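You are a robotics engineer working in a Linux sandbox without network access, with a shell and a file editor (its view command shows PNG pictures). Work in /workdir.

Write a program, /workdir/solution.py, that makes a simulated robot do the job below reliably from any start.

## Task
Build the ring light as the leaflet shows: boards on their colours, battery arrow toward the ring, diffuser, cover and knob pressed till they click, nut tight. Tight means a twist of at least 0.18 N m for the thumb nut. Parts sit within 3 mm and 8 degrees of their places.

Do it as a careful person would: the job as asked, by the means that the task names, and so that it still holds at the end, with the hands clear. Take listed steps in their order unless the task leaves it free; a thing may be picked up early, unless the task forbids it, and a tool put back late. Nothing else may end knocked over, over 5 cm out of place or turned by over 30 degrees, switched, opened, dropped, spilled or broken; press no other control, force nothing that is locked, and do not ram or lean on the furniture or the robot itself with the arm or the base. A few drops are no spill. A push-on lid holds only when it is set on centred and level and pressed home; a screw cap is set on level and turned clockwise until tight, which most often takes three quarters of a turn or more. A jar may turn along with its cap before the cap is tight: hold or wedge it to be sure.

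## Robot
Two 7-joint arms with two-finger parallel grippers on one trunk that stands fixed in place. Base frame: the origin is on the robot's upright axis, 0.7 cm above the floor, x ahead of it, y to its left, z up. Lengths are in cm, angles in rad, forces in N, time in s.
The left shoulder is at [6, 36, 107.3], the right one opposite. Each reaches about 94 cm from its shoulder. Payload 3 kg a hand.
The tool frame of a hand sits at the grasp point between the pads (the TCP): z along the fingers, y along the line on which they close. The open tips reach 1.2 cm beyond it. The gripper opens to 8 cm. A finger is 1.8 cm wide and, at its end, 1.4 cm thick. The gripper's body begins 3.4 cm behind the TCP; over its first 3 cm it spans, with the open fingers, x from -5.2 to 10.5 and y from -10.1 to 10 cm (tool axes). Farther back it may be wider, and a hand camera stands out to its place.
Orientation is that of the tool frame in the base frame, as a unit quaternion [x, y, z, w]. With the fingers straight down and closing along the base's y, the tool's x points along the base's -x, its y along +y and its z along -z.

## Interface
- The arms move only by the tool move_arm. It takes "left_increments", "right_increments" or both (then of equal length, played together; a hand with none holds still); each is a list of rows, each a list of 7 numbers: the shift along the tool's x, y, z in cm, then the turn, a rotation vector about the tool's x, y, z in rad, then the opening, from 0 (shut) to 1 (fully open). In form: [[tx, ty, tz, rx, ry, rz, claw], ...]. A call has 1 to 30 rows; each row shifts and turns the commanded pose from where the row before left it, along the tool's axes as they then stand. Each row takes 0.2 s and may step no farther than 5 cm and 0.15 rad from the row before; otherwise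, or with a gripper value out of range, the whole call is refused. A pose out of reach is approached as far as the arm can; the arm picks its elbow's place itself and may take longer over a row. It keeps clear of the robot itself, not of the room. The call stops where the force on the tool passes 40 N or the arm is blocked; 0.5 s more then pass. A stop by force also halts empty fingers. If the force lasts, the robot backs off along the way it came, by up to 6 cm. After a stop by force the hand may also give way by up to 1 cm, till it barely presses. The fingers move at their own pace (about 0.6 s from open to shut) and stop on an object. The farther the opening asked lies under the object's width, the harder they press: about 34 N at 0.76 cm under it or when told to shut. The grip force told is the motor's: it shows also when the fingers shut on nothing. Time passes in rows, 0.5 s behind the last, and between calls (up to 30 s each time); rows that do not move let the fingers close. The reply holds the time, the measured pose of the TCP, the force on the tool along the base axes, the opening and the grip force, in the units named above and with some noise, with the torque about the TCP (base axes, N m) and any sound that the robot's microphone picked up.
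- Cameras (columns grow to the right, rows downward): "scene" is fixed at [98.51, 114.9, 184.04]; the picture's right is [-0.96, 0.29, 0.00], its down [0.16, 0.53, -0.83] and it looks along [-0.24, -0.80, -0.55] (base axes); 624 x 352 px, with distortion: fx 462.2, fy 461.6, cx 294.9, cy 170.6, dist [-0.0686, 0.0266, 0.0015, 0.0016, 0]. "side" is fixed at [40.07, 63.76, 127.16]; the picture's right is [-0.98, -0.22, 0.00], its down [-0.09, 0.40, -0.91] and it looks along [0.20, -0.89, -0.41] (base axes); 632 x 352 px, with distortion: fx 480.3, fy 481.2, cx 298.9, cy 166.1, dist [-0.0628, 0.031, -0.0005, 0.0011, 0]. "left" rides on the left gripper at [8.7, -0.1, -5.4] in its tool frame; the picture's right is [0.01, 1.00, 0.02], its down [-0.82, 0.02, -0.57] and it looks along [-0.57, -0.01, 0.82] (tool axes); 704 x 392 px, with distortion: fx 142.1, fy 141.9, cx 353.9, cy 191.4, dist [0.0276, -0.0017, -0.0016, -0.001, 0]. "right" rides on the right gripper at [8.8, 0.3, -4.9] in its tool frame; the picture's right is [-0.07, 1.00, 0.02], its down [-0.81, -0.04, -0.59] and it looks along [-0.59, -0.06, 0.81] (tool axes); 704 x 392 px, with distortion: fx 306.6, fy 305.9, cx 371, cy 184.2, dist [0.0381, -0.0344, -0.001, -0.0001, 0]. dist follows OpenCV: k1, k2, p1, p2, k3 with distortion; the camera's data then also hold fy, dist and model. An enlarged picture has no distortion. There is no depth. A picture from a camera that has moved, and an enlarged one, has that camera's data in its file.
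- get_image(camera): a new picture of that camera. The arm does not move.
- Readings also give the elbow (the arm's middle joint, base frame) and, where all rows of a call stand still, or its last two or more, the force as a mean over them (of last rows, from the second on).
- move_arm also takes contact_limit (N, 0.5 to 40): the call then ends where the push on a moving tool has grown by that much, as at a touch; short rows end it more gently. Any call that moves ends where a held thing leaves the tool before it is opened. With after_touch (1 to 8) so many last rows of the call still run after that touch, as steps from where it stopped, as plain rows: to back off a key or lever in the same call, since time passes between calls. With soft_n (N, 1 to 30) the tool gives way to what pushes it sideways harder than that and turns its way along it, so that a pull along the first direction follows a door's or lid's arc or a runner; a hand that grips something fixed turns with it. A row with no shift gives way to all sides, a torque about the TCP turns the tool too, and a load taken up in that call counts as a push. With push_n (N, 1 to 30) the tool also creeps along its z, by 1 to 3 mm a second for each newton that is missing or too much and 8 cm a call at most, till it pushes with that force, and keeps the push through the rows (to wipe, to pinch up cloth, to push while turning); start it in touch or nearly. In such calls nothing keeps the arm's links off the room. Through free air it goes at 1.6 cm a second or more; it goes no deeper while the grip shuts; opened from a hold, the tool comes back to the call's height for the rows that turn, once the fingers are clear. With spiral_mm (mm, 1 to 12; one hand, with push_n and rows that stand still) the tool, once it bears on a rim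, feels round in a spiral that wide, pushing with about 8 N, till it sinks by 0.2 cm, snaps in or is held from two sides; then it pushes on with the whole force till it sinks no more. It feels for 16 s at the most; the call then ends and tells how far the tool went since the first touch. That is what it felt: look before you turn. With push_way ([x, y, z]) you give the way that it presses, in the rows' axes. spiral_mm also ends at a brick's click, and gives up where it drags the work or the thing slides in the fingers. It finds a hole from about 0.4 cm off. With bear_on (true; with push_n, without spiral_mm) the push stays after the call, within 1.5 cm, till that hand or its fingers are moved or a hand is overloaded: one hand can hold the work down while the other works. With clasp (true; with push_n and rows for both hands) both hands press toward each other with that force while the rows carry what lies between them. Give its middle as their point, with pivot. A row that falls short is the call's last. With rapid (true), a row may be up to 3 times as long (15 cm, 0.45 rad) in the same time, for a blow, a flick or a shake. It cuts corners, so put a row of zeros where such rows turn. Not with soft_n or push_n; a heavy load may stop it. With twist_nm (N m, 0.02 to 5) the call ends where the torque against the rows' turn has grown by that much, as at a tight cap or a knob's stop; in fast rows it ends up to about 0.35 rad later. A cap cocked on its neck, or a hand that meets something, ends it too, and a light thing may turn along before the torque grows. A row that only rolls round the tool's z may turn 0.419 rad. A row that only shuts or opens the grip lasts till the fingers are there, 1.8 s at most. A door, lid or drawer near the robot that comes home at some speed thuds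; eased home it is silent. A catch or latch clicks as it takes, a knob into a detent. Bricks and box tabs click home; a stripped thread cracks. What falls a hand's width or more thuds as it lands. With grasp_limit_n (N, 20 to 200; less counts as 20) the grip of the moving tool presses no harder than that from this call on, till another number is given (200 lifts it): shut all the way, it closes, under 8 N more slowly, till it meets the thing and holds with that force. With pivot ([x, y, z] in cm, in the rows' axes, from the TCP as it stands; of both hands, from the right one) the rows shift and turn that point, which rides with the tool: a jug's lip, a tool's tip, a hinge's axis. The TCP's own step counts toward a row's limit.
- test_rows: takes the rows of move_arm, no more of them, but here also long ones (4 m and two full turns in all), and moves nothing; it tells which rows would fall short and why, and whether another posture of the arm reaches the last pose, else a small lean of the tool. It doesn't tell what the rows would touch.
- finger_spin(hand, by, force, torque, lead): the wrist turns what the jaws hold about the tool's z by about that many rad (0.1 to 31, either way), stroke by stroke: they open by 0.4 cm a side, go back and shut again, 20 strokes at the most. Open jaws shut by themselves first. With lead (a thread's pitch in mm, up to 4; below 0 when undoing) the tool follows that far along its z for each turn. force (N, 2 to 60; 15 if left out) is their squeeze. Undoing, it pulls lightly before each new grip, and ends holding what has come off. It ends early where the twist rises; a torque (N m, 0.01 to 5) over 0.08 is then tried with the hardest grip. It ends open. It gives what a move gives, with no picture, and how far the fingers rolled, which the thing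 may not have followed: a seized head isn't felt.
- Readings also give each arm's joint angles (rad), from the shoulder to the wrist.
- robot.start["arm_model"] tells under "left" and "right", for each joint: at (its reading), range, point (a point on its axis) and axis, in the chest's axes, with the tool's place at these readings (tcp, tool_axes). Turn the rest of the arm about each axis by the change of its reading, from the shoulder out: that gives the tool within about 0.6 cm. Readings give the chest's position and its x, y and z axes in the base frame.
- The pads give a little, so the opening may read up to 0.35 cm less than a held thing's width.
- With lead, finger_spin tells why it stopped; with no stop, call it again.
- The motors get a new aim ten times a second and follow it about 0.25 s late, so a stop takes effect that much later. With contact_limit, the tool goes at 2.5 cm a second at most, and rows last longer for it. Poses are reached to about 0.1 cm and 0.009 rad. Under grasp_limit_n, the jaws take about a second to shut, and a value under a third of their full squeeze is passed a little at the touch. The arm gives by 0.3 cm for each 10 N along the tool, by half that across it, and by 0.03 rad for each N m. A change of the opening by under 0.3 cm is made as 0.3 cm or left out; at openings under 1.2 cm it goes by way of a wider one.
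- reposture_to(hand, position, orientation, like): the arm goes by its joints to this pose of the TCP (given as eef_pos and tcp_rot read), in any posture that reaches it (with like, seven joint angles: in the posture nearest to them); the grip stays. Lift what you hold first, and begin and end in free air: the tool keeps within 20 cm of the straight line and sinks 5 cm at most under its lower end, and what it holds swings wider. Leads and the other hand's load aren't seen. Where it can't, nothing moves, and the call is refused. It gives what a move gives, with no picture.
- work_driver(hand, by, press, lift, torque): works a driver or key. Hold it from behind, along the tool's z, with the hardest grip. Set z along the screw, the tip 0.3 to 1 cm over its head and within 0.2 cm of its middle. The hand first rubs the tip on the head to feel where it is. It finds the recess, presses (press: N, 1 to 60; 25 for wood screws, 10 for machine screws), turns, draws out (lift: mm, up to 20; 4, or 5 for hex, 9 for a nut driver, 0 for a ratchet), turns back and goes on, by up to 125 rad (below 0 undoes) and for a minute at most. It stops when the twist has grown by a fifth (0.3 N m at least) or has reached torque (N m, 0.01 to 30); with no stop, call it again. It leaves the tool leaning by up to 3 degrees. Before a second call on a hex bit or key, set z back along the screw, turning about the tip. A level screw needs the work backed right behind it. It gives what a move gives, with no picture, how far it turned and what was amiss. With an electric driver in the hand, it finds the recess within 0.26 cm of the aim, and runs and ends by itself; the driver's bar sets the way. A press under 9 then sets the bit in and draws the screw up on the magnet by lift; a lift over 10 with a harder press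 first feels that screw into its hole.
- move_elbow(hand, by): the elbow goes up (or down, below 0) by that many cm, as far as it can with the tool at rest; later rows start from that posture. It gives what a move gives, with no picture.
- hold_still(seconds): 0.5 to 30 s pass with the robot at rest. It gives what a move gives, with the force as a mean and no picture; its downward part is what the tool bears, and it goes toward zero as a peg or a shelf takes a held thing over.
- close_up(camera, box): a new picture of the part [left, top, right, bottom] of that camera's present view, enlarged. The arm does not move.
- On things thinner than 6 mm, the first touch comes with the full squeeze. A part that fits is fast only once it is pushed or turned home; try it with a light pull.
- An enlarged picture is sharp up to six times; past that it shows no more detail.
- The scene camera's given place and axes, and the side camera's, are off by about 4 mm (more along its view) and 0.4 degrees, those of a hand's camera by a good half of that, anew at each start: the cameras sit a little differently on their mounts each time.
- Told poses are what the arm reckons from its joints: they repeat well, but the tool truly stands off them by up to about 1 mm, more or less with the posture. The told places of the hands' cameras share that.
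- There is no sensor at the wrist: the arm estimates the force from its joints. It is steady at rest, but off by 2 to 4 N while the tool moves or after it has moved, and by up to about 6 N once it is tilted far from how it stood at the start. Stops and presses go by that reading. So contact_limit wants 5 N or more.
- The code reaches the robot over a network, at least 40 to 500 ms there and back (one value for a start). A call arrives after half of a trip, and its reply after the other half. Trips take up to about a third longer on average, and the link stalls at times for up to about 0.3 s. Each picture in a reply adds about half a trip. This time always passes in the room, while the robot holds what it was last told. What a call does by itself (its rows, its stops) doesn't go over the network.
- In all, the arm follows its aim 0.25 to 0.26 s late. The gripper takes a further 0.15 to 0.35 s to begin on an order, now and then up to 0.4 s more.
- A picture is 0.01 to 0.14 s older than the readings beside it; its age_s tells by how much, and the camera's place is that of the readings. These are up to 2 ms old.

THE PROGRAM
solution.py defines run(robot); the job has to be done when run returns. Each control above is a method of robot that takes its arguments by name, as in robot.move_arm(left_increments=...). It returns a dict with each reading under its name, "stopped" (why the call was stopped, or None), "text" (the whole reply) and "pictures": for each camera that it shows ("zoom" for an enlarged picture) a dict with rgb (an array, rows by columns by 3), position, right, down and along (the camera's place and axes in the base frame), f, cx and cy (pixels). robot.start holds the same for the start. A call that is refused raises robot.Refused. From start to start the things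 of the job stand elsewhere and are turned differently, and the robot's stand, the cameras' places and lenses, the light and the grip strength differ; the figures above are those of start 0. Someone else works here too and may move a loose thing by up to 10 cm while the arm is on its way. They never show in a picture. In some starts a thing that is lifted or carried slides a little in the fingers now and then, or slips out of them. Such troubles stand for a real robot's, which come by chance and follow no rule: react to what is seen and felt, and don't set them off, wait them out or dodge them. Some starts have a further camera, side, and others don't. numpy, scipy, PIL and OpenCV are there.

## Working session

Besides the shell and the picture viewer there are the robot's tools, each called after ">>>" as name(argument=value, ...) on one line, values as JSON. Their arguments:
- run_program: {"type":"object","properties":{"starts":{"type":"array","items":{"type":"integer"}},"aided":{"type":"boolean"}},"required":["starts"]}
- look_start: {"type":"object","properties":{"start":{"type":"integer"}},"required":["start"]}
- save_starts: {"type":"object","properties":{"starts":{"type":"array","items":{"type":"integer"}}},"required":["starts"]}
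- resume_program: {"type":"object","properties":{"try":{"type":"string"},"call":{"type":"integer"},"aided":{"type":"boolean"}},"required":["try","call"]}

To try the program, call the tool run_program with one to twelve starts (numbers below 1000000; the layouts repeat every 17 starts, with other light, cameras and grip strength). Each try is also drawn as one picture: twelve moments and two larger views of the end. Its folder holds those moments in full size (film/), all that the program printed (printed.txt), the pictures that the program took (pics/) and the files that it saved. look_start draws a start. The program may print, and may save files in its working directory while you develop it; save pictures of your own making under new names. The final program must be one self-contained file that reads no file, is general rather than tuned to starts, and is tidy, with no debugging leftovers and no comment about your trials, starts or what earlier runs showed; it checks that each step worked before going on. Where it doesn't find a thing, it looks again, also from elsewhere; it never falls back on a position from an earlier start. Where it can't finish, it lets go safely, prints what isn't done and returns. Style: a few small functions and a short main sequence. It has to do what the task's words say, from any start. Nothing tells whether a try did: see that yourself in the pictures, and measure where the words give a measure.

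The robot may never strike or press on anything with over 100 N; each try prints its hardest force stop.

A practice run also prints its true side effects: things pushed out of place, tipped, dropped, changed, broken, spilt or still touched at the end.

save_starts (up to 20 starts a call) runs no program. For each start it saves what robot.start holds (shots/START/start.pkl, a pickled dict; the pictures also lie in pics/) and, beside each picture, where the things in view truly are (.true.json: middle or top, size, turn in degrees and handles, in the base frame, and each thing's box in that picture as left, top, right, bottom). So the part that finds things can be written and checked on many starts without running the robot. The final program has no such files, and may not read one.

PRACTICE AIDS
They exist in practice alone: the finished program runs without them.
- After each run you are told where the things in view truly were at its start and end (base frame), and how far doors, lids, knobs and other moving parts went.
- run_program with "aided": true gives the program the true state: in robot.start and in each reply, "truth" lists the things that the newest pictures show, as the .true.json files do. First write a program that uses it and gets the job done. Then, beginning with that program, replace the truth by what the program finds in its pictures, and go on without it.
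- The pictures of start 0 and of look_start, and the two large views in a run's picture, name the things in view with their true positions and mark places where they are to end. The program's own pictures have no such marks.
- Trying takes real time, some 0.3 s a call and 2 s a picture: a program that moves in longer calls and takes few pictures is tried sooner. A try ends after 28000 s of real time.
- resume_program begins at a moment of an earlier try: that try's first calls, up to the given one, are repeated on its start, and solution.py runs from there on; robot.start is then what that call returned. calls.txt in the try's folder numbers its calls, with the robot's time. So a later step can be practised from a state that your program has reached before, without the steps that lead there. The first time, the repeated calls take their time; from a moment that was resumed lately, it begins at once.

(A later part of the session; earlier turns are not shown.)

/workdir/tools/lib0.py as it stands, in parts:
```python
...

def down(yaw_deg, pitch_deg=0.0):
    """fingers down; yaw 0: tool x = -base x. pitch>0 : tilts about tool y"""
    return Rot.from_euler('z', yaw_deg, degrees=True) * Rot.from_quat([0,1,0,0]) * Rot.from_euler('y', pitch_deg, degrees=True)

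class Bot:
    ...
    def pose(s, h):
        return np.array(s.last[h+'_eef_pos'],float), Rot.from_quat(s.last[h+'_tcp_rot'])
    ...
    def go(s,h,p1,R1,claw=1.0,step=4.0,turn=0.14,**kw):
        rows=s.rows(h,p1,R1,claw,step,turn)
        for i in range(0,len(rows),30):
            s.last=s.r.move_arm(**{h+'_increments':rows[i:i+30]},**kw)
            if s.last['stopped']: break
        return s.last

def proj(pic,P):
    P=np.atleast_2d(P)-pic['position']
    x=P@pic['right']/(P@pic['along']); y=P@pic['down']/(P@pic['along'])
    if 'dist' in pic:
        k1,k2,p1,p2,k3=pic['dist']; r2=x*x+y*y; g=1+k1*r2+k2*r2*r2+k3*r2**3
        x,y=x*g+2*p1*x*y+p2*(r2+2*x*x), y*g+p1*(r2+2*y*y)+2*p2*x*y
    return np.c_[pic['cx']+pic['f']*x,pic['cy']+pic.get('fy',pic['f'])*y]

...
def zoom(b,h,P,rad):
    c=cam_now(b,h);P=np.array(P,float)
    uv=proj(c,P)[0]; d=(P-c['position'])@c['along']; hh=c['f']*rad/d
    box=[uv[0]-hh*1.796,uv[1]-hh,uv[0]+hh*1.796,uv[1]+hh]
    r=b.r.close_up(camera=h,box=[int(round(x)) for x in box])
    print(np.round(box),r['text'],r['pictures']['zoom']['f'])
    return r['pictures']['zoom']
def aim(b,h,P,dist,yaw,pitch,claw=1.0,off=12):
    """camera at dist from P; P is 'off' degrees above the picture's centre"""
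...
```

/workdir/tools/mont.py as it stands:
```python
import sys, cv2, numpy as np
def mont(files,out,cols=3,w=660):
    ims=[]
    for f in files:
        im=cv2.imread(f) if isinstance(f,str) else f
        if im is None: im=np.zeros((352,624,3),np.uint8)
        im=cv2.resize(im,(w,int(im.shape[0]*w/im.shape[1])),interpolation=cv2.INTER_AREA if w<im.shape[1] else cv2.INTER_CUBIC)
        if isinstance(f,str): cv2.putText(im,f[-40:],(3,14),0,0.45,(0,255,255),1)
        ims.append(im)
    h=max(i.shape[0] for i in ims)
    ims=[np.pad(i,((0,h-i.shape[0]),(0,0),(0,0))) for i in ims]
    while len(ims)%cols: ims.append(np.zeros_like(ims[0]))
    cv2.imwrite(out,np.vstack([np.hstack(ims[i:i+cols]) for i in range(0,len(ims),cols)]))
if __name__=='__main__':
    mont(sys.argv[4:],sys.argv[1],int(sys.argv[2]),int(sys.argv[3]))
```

View /workdir/out/a.png

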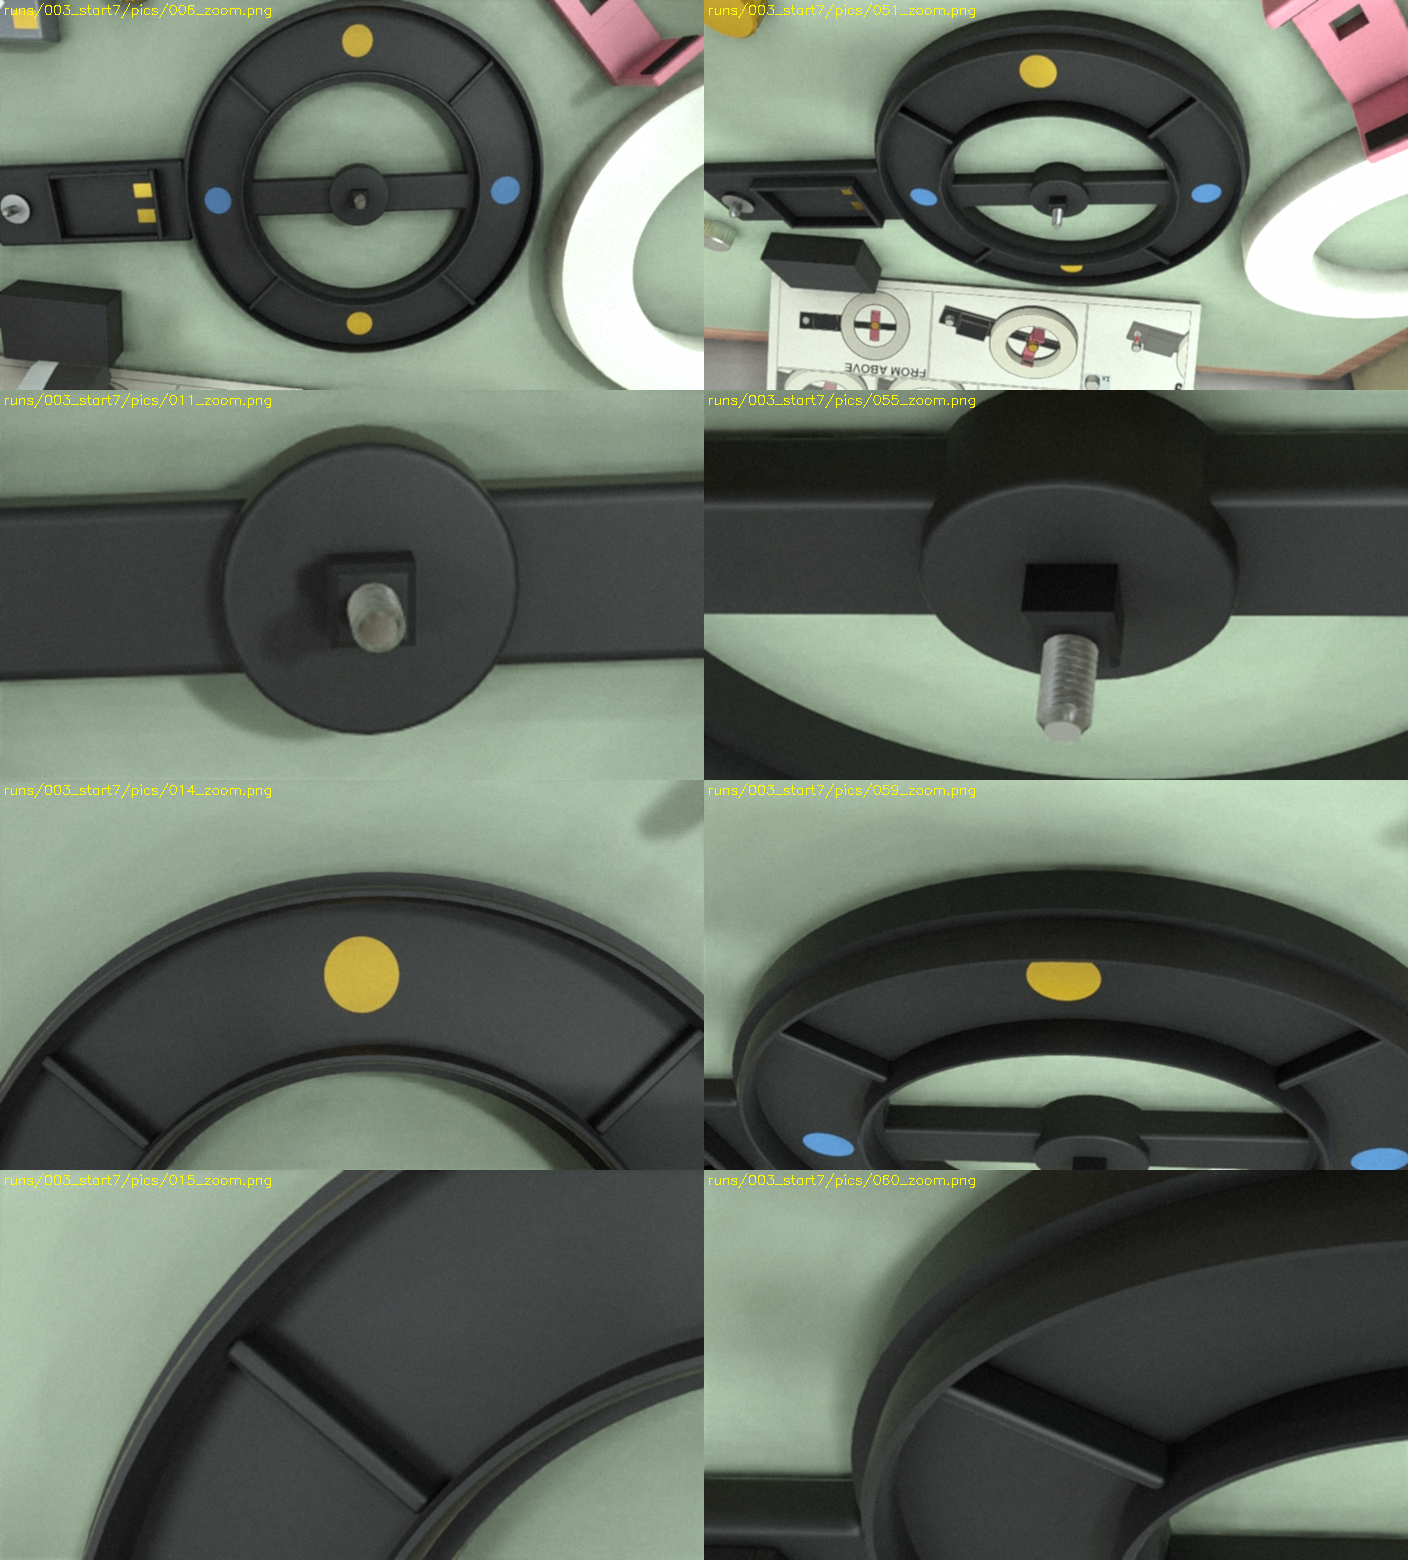

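View /workdir/out/b.png

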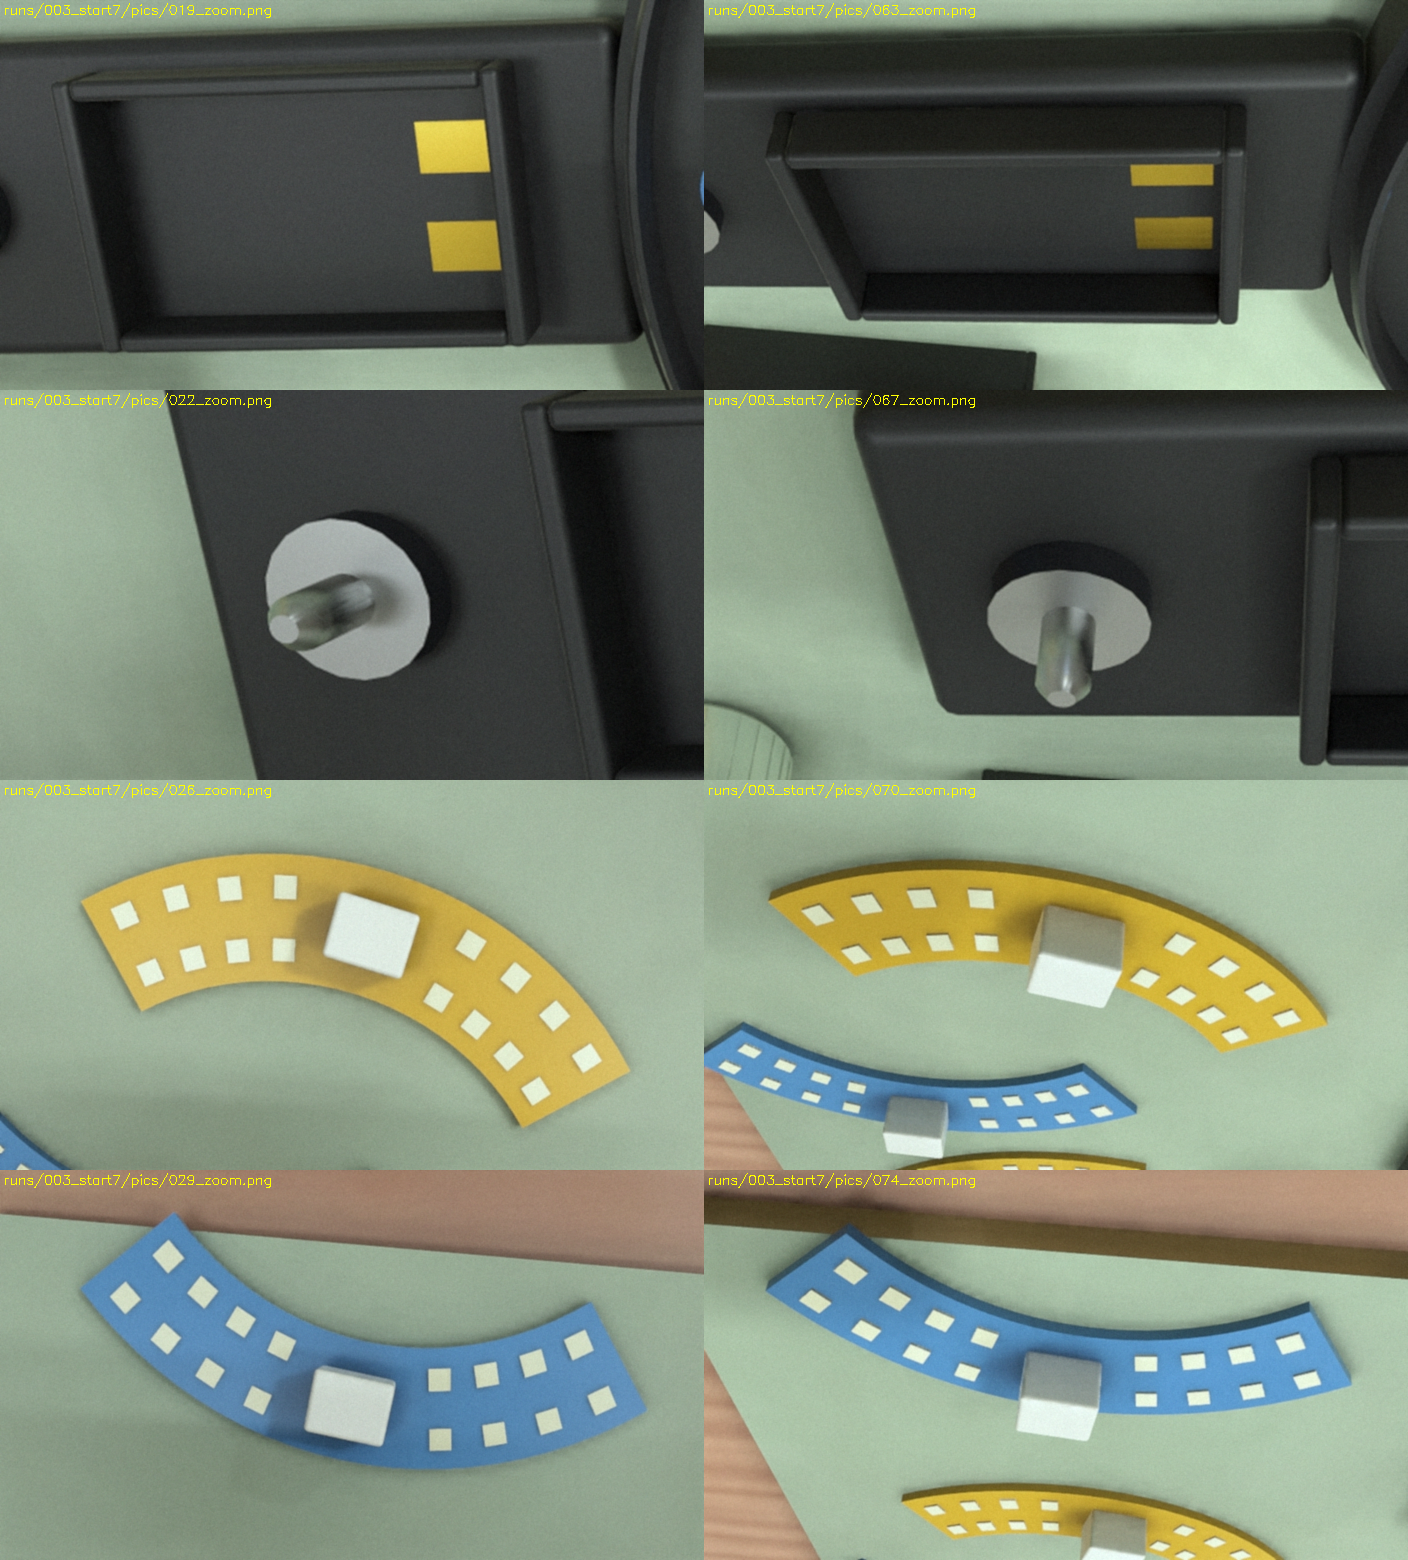

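View /workdir/out/c.png

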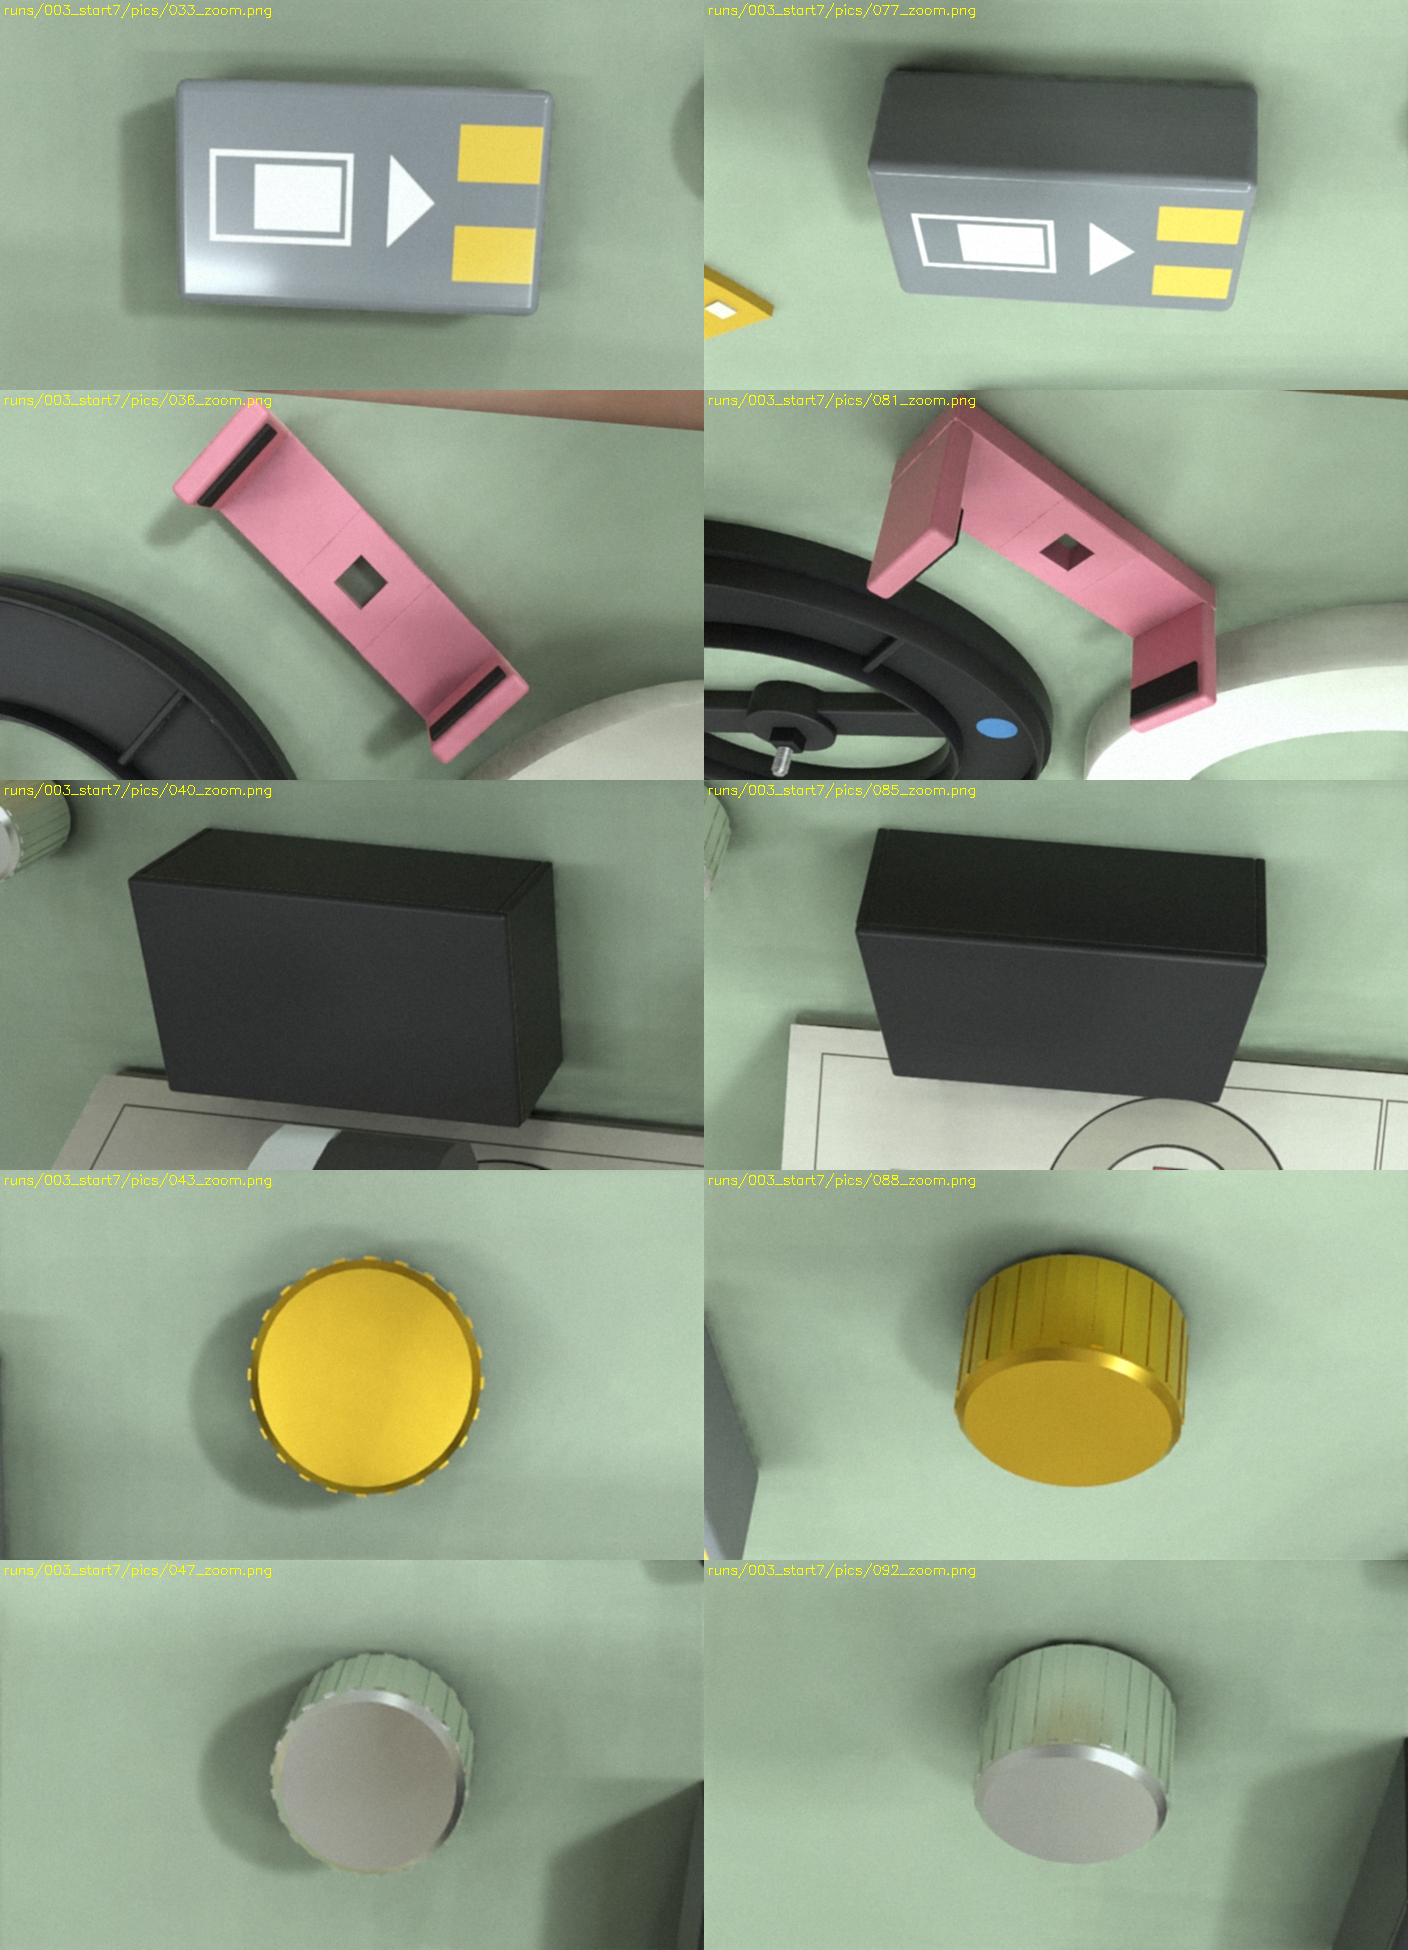

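```bash
cd /workdir; python3 - <<'E'
s=open('tools/lib0.py').read()
s=s.replace("    r=b.r.close_up(camera=h,box=[int(round(x)) for x in box])","    box=np.clip(box,0,[704,392,704,392])\n    r=b.r.close_up(camera=h,box=[int(round(x)) for x in box])")
s=s.replace("    print(np.round(box),r['text'],r['pictures']['zoom']['f'])\n","    LOG.append((dict(r['pictures']['zoom']),{k:v for k,v in b.last.items() if k!='pictures'}))\n")
s=s.replace("def down(","LOG=[]\ndef down(",1)
open('tools/lib0.py','w').write(s)
E
cat tools/lib0.py > solution.py; cat >> solution.py <<'E'

def run(robot):
    b=Bot(robot)
    T={t['name']:t for t in robot.start['truth']}
    H=T['ring light housing']; a=np.radians(H['yaw']); u=np.array([np.cos(a),np.sin(a),0]); v=np.array([-u[1],u[0],0])
    C=np.array(H['centre'])-u*(H['size'][0]-H['size'][1])/2; C[2]=H['foot_top_z'][0]+1
    b.go('left',[45,35,112],down(0))
    h='right'
    b.go(h,[55,-25,105],down(0))
    print('--semantics')
    for row in ([0]*6,[0]*6,[0]*6,[.03,0,0,0,0,0],[.03,0,0,0,0,0],[.03,0,0,0,0,0],[.03,0,0,0,0,0],[.03,0,0,0,0,0],[-.05,0,0,0,0,0],[-.05,0,0,0,0,0],[-.05,0,0,0,0,0],[0,1,0,0,0,0],[0,-1,0,0,0,0],[0,0,1,0,0,0],[0,0,-1,0,0,0],[0]*6):
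        b.last=robot.move_arm(right_increments=[row+[1]]); print(row,b.last['right_eef_pos'],b.last['right_tcp_rot'],b.last['right_ft_force'],b.last['time'])
    b.last=robot.hold_still(seconds=2);print(b.last['right_eef_pos'],b.last['right_ft_force'])
    r=robot.test_rows(right_increments=[[-33,-20,0,0,0,0,1],[0,0,28,0,0,0,1]]); print({k:v for k,v in r.items() if k!='truth'})
    r=robot.test_rows(right_increments=[[-13,-20,0,0,0,0,1],[0,0,28,0,0,0,1],[0,0,0,0,0,-3.1,1]]); print({k:v for k,v in r.items() if k!='truth'})
    r=robot.test_rows(right_increments=[[-13,-20,0,0,0,0,1],[0,0,28,0,0,0,1],[0,0,0,0,0,3.1,1]]); print({k:v for k,v in r.items() if k!='truth'})
    # hand seen by the left camera
    P=b.pose(h)[0]
    aim(b,'left',P+[0,0,2],38,-90,-55,off=0)
    zoom(b,'left',P+[0,0,7],11); zoom(b,'left',P+[-2,0,2],4.8)
    b.go(h,P,down(90));b.last=robot.hold_still(seconds=.5)
    zoom(b,'left',P+[0,0,7],11); zoom(b,'left',P+[0,0,2],4.8)
    zoom(b,h,b.pose(h)[0],3.3)
    b.go(h,P,down(90),0.0);b.last=robot.hold_still(seconds=.5)
    zoom(b,'left',P+[0,0,2],4.8)
    zoom(b,h,b.pose(h)[0],2)
    b.go('left',[45,35,112],down(0))
    for yaw,pitch,d in ((0,23,30),(0,-10,30),(-90,20,30),(-90,0,30),(0,10,40),(90,20,30),(90,0,30),(150,35,32),(190,45,34)):
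        aim(b,h,C,d,yaw,pitch); zoom(b,h,C,12.5); print(b.last['right_joint angles'])
    pickle.dump((LOG,{k:v for k,v in robot.start.items()}),open('log.pkl','wb'))
E
```

```text
(no output)
```

>>> run_program(starts=[7], aided=true)

```text
start 7: the program ran to its end; ended at 69 s after 63 calls; force stops 0; side effects: none; picture: runs/004_start7/film.png
truly, at the start (base frame, cm): ring light housing middle [75.3, -18.4, 77.9], turned -84.0 degrees; yellow light board middle [69.0, -47.8, 77.1], turned 76.0 degrees; blue light board middle [59.2, -49.2, 77.1], turned -99.0 degrees; yellow light board middle [83.9, -51.3, 77.1], turned 117.0 degrees; blue light board middle [76.2, -52.6, 77.1], turned -95.0 degrees; battery pack middle [64.8, -33.8, 77.3], turned -88.0 degrees; phone cradle middle [62.9, 0.0, 78.3], turned -42.0 degrees; battery cover middle [85.3, -31.8, 77.5], turned 88.0 degrees; diffuser ring middle [76.2, 12.2, 77.4], turned -132.0 degrees; thumb nut middle [62.8, -25.9, 77.0], turned 167.0 degrees; dimmer knob middle [82.4, -39.7, 77.1], turned 146.0 degrees; green backdrop board middle [82.9, -18.6, 75.8], turned -92.0 degrees; ring light leaflet middle [98.8, -19.1, 88.9], turned -92.0 degrees; pair of orange shorts middle [70.1, 45.5, 95.2], its own corners (two of the hem, then the upper outer ends) [[65.9, 46.5, 92.0], [66.3, 34.6, 92.0], [77.2, 33.6, 92.3], [79.7, 47.7, 92.1]], the middle of its top edge [72.3, 37.8, 92.0], 18% lying open
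truly, at the end (base frame, cm): ring light housing middle [75.3, -18.4, 77.9], turned -84.0 degrees; yellow light board middle [69.0, -47.8, 77.1], turned 76.0 degrees; blue light board middle [59.2, -49.2, 77.1], turned -99.0 degrees; yellow light board middle [83.9, -51.3, 77.1], turned 117.0 degrees; blue light board middle [76.2, -52.6, 77.1], turned -95.0 degrees; battery pack middle [64.8, -33.8, 77.3], turned -88.0 degrees; phone cradle middle [62.9, 0.0, 78.3], turned -42.0 degrees; battery cover middle [85.3, -31.8, 77.5], turned 88.0 degrees; diffuser ring middle [76.2, 12.2, 77.4], turned -132.0 degrees; thumb nut middle [62.8, -25.9, 77.0], turned 167.0 degrees; dimmer knob middle [82.4, -39.7, 77.1], turned 146.0 degrees; pair of orange shorts middle [70.1, 45.5, 95.2], its own corners (two of the hem, then the upper outer ends) [[65.9, 46.5, 92.0], [66.3, 34.6, 92.0], [77.2, 33.6, 92.3], [79.7, 47.7, 92.1]], the middle of its top edge [72.3, 37.8, 92.0], 18% lying open; green backdrop board middle [82.9, -18.6, 75.8], turned -92.0 degrees; ring light leaflet middle [98.8, -19.1, 88.9], turned -92.0 degrees
 0, 0] [54.9, -24.98, 105.08] [0.001, 1.0, 0.0, 0.0] [-0.8, 0.2, -0.5] 15.8
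[0, 1, 0, 0, 0, 0] [54.9, -24.05, 105.08] [0.001, 1.0, 0.0, 0.0] [-0.2, -1.1, -0.4] 16.5
[0, -1, 0, 0, 0, 0] [54.99, -24.95, 105.08] [0.001, 1.0, 0.0, 0.001] [-0.6, 1.0, -0.7] 17.3
[0, 0, 1, 0, 0, 0] [54.91, -25.01, 104.05] [0.001, 1.0, 0.0, 0.0] [-0.3, 0.3, 0.4] 18.1
[0, 0, -1, 0, 0, 0] [54.88, -24.99, 105.04] [0.001, 1.0, 0.0, 0.0] [0.0, 0.2, -1.2] 18.8
[0, 0, 0, 0, 0, 0] [54.88, -24.98, 105.05] [0.001, 1.0, 0.0, 0.0] [-0.1, 0.5, -1.0] 19.6
[54.88, -24.98, 105.05] [-0.1, 0.4, -1.0]
{'stopped': None, 'text': 'right hand would fall short: row 1, 2 (row 1: the arm is stretched; short by 4.6 cm and 0.0 rad; no clear posture reaches the last pose from here; it does with the tool turned by [0.0, -0.524, 0.0] rad about the base axes)', 'right hand would fall short': 'row 1, 2 (row 1: the arm is stretched; short by 4.6 cm and 0.0 rad; no clear posture reaches the last pose from here; it does with the tool turned by [0.0, -0.524, 0.0] rad about the base axes)', 'pictures': {}}
{'stopped': None, 'text': 'every row is in reach', 'every row is in reach': '', 'pictures': {}}
{'stopped': None, 'text': 'right hand would fall short: row 3 (row 3: joint 7 at its end (1 is at the shoulder); short by 0.0 cm and 0.175 rad; another posture of the arm reaches the last pose)', 'right hand would fall short': 'row 3 (row 3: joint 7 at its end (1 is at the shoulder); short by 0.0 cm and 0.175 rad; another posture of the arm reaches the last pose)', 'pictures': {}}
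aim [ 56.7   3.5 113.2] [ 56.71   3.48 113.25] None
aim [ 79.1 -10.7  98.9] [ 74.28 -13.53 100.17] None
[0.176, 1.14, 0.483, 0.445, -0.358, 1.927, 0.077]
aim [ 66.6 -10.7  97.8] [ 66.65 -10.69  97.82] None
[-0.11, 0.407, 0.562, 1.878, -0.396, 0.791, 0.665]
aim [ 75.7 -15.1  99.1] [ 75.66 -15.06  99.16] None
[-0.077, 0.62, 0.384, 1.475, 0.141, 0.998, 1.73]
aim [75.7 -7.4 98.9] [75.64 -7.37 98.99] None
[0.243, 0.759, 0.23, 1.168, -0.169, 1.23, 2.039]
aim [ 71.2 -10.1 108.9] [ 71.32 -10.16 108.86] None
[0.045, 0.714, 0.532, 1.033, -0.253, 1.63, 0.497]
aim [73.5 -8.4 99.1] [73.5  -8.35 99.15] None
[0.157, 0.859, 0.548, 1.061, -0.698, 1.543, -0.892]
aim [ 73.5 -16.1  98.9] [ 73.52 -16.06  98.88] None
[-0.269, 0.684, 0.737, 1.477, -0.485, 1.162, -1.026]
aim [66.  -8.2 99.5] [66.11 -8.13 99.48] None
[-0.15, 0.426, 0.754, 1.908, -1.121, 0.92, -1.375]
aim [ 61.5 -15.4  99.4] [ 61.45 -15.36  99.44] None
[-0.41, 0.169, 0.654, 2.246, -1.796, 0.117, -1.367]
```

```bash
cd /workdir; head -13 runs/004_start7/printed.txt; ls runs/004_start7; F=($(ls runs/004_start7/pics/*zoom.png)); python3 tools/mont.py out/a.png 2 704 ${F[@]:0:7}; python3 tools/mont.py out/b.png 3 480 ${F[@]:7:9}
```

```text
--semantics
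[0, 0, 0, 0, 0, 0] [54.97, -25.0, 105.09] [0.001, 1.0, 0.0, 0.0] [-1.2, -0.2, -0.6] 8.2
[0, 0, 0, 0, 0, 0] [54.97, -25.0, 105.09] [0.001, 1.0, 0.0, 0.0] [-1.1, -0.2, -0.6] 9.0
[0, 0, 0, 0, 0, 0] [54.97, -24.99, 105.09] [0.001, 1.0, 0.0, 0.0] [-1.1, -0.2, -0.6] 9.7
[0.03, 0, 0, 0, 0, 0] [54.97, -24.99, 105.09] [0.001, 1.0, 0.0, 0.0] [-1.2, -0.2, -0.5] 10.5
[0.03, 0, 0, 0, 0, 0] [54.81, -24.95, 105.11] [0.001, 1.0, 0.0, 0.001] [-0.8, -0.2, -0.6] 11.2
[0.03, 0, 0, 0, 0, 0] [54.87, -24.98, 105.08] [0.001, 1.0, 0.0, 0.0] [-1.0, -0.1, -0.7] 12.0
[0.03, 0, 0, 0, 0, 0] [54.87, -24.98, 105.08] [0.001, 1.0, 0.0, 0.0] [-1.0, -0.1, -0.7] 12.8
[0.03, 0, 0, 0, 0, 0] [54.82, -24.92, 105.06] [0.001, 1.0, 0.0, 0.0] [-0.8, -0.1, -0.6] 13.5
[-0.05, 0, 0, 0, 0, 0] [54.9, -24.99, 105.08] [0.001, 1.0, 0.0, 0.0] [-0.7, 0.2, -0.5] 14.3
[-0.05, 0, 0, 0, 0, 0] [54.9, -24.98, 105.08] [0.001, 1.0, 0.0, 0.0] [-0.8, 0.2, -0.5] 15.0
[-0.05, 0, 0, 0, 0, 0] [54.9, -24.98, 105.08] [0.001, 1.0, 0.0, 0.0] [-0.8, 0.2, -0.5] 15.8
[0, 1, 0, 0, 0, 0] [54.9, -24.05, 105.08] [0.001, 1.0, 0.0, 0.0] [-0.2, -1.1, -0.4] 16.5
calls.txt
film
film.png
log.pkl
pics
printed.txt
solution.py
```

View /workdir/out/a.png

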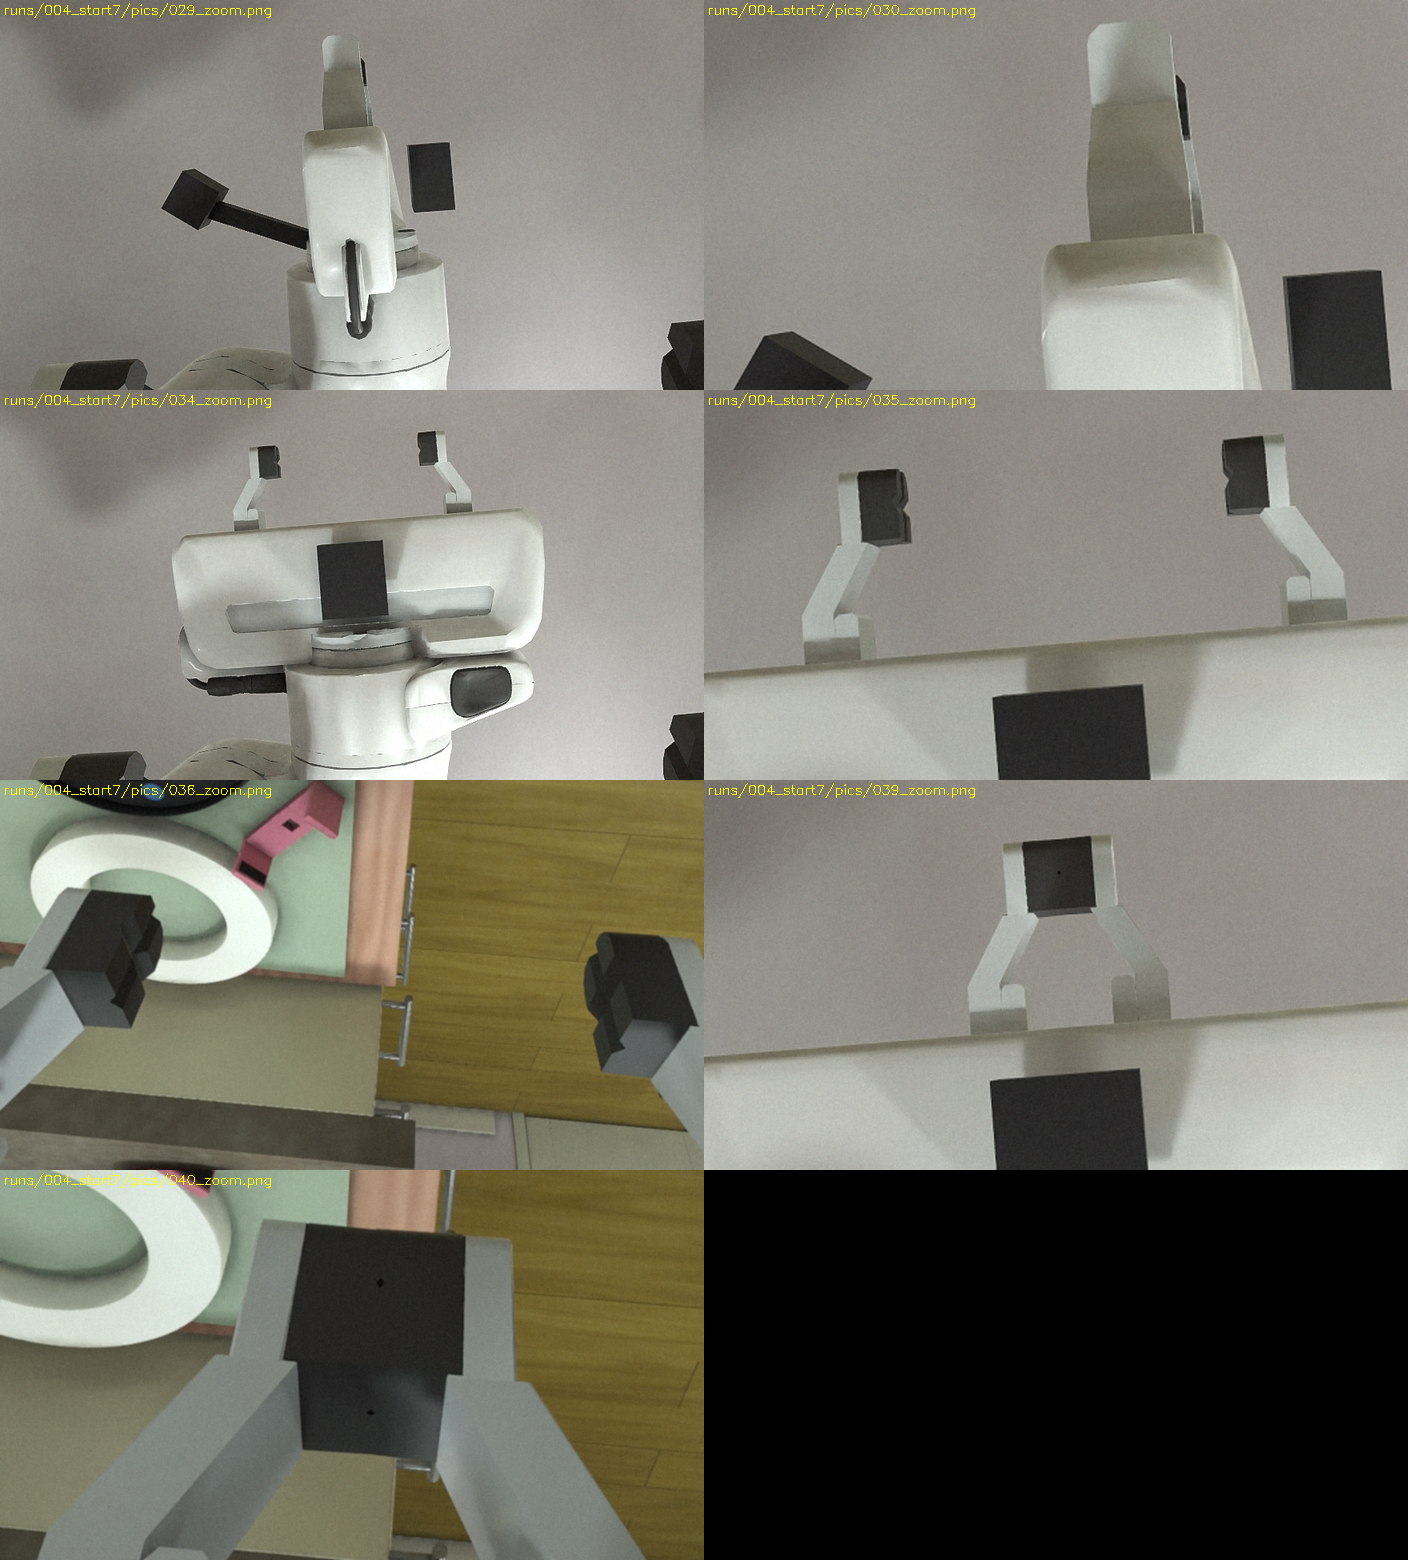

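```bash
cd /workdir; cat > tools/cal1.py <<'E'
import sys; sys.path.insert(0,'tools')
from lib0 import *
from scipy.optimize import least_squares
from scipy import ndimage as ni
LOG,st=pickle.load(open('runs/004_start7/log.pkl','rb'))
H=st['truth'][0]; a=np.radians(H['yaw']); u=np.array([np.cos(a),np.sin(a),0]); v=np.array([-u[1],u[0],0])
C=np.array(H['centre'])-u*(H['size'][0]-H['size'][1])/2; C[2]=H['foot_top_z'][0]+1
D0=np.array([C+8.75*w for w in (u,v,-u,-v)])
def corr(pic,d):
    R=np.c_[pic['right'],pic['down'],pic['along']]; R2=R@Rot.from_rotvec(d[3:6]).as_matrix()
    return dict(pic,position=pic['position']+R@d[:3],right=R2[:,0],down=R2[:,1],along=R2[:,2],f=pic['f']*(1+(d[6] if len(d)>6 else 0)))
obs=[]
for k,(pic,rd) in enumerate(LOG[7:]):
    im=pic['rgb'].astype(float)
    for j in range(4):
        ch=(im[...,2]-im[...,0]) if j%2==0 else (im[...,0]-im[...,2])
        uv=proj(pic,D0[j])[0]
        lab,n=ni.label(ch>40)
        best=None
        for i in range(1,n+1):
            m=lab==i
            if not 150<m.sum()<1500: continue
            c=np.array(ni.center_of_mass(m))[::-1]
            if np.linalg.norm(c-uv)<20:
                w=np.clip(ch/np.median(ch[m]),0,0.9)*ni.binary_dilation(m,iterations=2)
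                best=np.array(ni.center_of_mass(w))[::-1]
        if best is not None: obs.append((k,j,best)); 
pics=[l[0] for l in LOG[7:]]
t=np.linspace(0,2*np.pi,24,endpoint=False); circ=np.c_[np.cos(t),np.sin(t),0*t]*0.85
def cen(uv):
    M=cv2.moments(uv.astype(np.float32)-uv.mean(0).astype(np.float32)); 
    x,y=(uv-uv.mean(0)).T; x1,y1=np.roll(x,-1),np.roll(y,-1); c=x*y1-x1*y
    return uv.mean(0)+np.array([((x+x1)*c).sum(),((y+y1)*c).sum()])/(3*c.sum())
def res(x,use,nf):
    D=x[7:].reshape(4,3); d=x[:7].copy(); 
    if not nf: d[6]=0
    return np.r_[np.concatenate([cen(proj(corr(pics[k],d),D[j]+circ))-p for k,j,p in obs if k in use]),x[:3]/.3*.3,x[3:6]/.005*.3,x[6]]
np.set_printoptions(precision=3,suppress=True,linewidth=150)
if __name__=='__main__':
  for use,nf in ((range(9),0),(range(9),1),((1,2,5,8),0),((1,3,6,7),0),((4,2,5,7),0),((1,6,8),0)):
    r=least_squares(res,np.r_[np.zeros(7),D0.ravel()],args=(use,nf),loss='soft_l1',f_scale=.5)
    D=r.x[7:].reshape(4,3)
    print(use,r.x[:3],np.degrees(r.x[3:6]),r.x[6],'rms',np.sqrt(np.mean(r.fun[:-7]**2)),'C',D.mean(0),np.linalg.norm(D-D.mean(0),axis=1),D[:,2],np.degrees(np.arctan2(*(D[0]-D[2])[1::-1])))
    if use==range(9) and not nf:
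        np.save('out/cal7.npy',r.x)
        for k in use: print(k,[ (j,*e.round(1).tolist()) for (kk,j,p),e in zip(obs,r.fun[:-7].reshape(-1,2)) if kk==k])
E
python3 tools/cal1.py
```

```text
range(0, 9) [-0.221  0.044 -0.265] [ 0.088 -0.102  0.01 ] 7.611960299555144e-21 rms 0.20406228232698903 C [ 74.661 -11.778  77.307] [9.049 9.048 9.043 9.048] [77.284 77.319 77.326 77.299] -83.93264492461654
0 [(0, 0.1, 0.0), (1, 0.1, 0.2), (2, -0.1, 0.1), (3, -0.0, -0.0)]
1 [(0, 0.2, -0.1), (1, -0.1, -0.2), (2, -0.4, 0.1), (3, 0.0, 0.1)]
2 [(0, 0.2, -0.2), (1, 0.1, -0.3), (2, 0.0, -0.4), (3, 0.1, -0.3)]
3 [(0, -0.1, 0.1), (1, -0.1, -0.1), (2, -0.1, -0.4), (3, -0.2, -0.0)]
4 [(0, -0.1, -0.0), (1, -0.1, 0.1), (2, -0.3, -0.0), (3, -0.2, -0.3)]
5 [(0, -0.2, -0.2), (1, -0.2, 0.0), (2, -0.1, 0.1), (3, -0.4, 0.1)]
6 [(0, -0.0, 0.2), (1, 0.1, 0.2), (2, -0.0, 0.3), (3, -0.3, 0.2)]
7 [(0, 0.2, 0.2), (1, 0.3, 0.0), (2, 0.3, 0.2), (3, 0.3, 0.2)]
8 [(0, 0.2, 0.1), (1, 0.3, 0.0), (2, 0.5, -0.0), (3, 0.5, 0.0)]
range(0, 9) [-0.221  0.045 -0.268] [ 0.09  -0.102  0.01 ] 0.00014787075616243224 rms 0.2039525253736791 C [ 74.661 -11.778  77.307] [9.049 9.047 9.042 9.048] [77.284 77.319 77.326 77.299] -83.93237179210163
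(1, 2, 5, 8) [-0.282 -0.016 -0.138] [ 0.033  0.046 -0.146] 2.1872461180846837e-20 rms 0.1765165847086372 C [ 74.649 -11.777  77.325] [9.005 9.001 9.006 9.007] [77.32  77.356 77.313 77.311] -83.75954610679443
(1, 3, 6, 7) [-0.268 -0.059  0.004] [ 0.002  0.007 -0.073] 3.18633804524777e-21 rms 0.1705468768127929 C [ 74.666 -11.78   77.3  ] [8.97  8.967 8.962 8.969] [77.279 77.32  77.322 77.28 ] -83.80565669971172
(4, 2, 5, 7) [-0.186  0.01  -0.282] [ 0.019 -0.15  -0.075] -2.8236232911156624e-21 rms 0.17013428479402384 C [ 74.658 -11.775  77.376] [9.025 9.033 9.028 9.03 ] [77.384 77.372 77.364 77.385] -83.90235763514103
(1, 6, 8) [-0.258 -0.009 -0.055] [ 0.067  0.008 -0.12 ] -1.2793834912307382e-15 rms 0.14693779192035542 C [ 74.661 -11.77   77.301] [8.999 8.995 9.001 8.994] [77.302 77.31  77.29  77.304] -83.80534862486948
```

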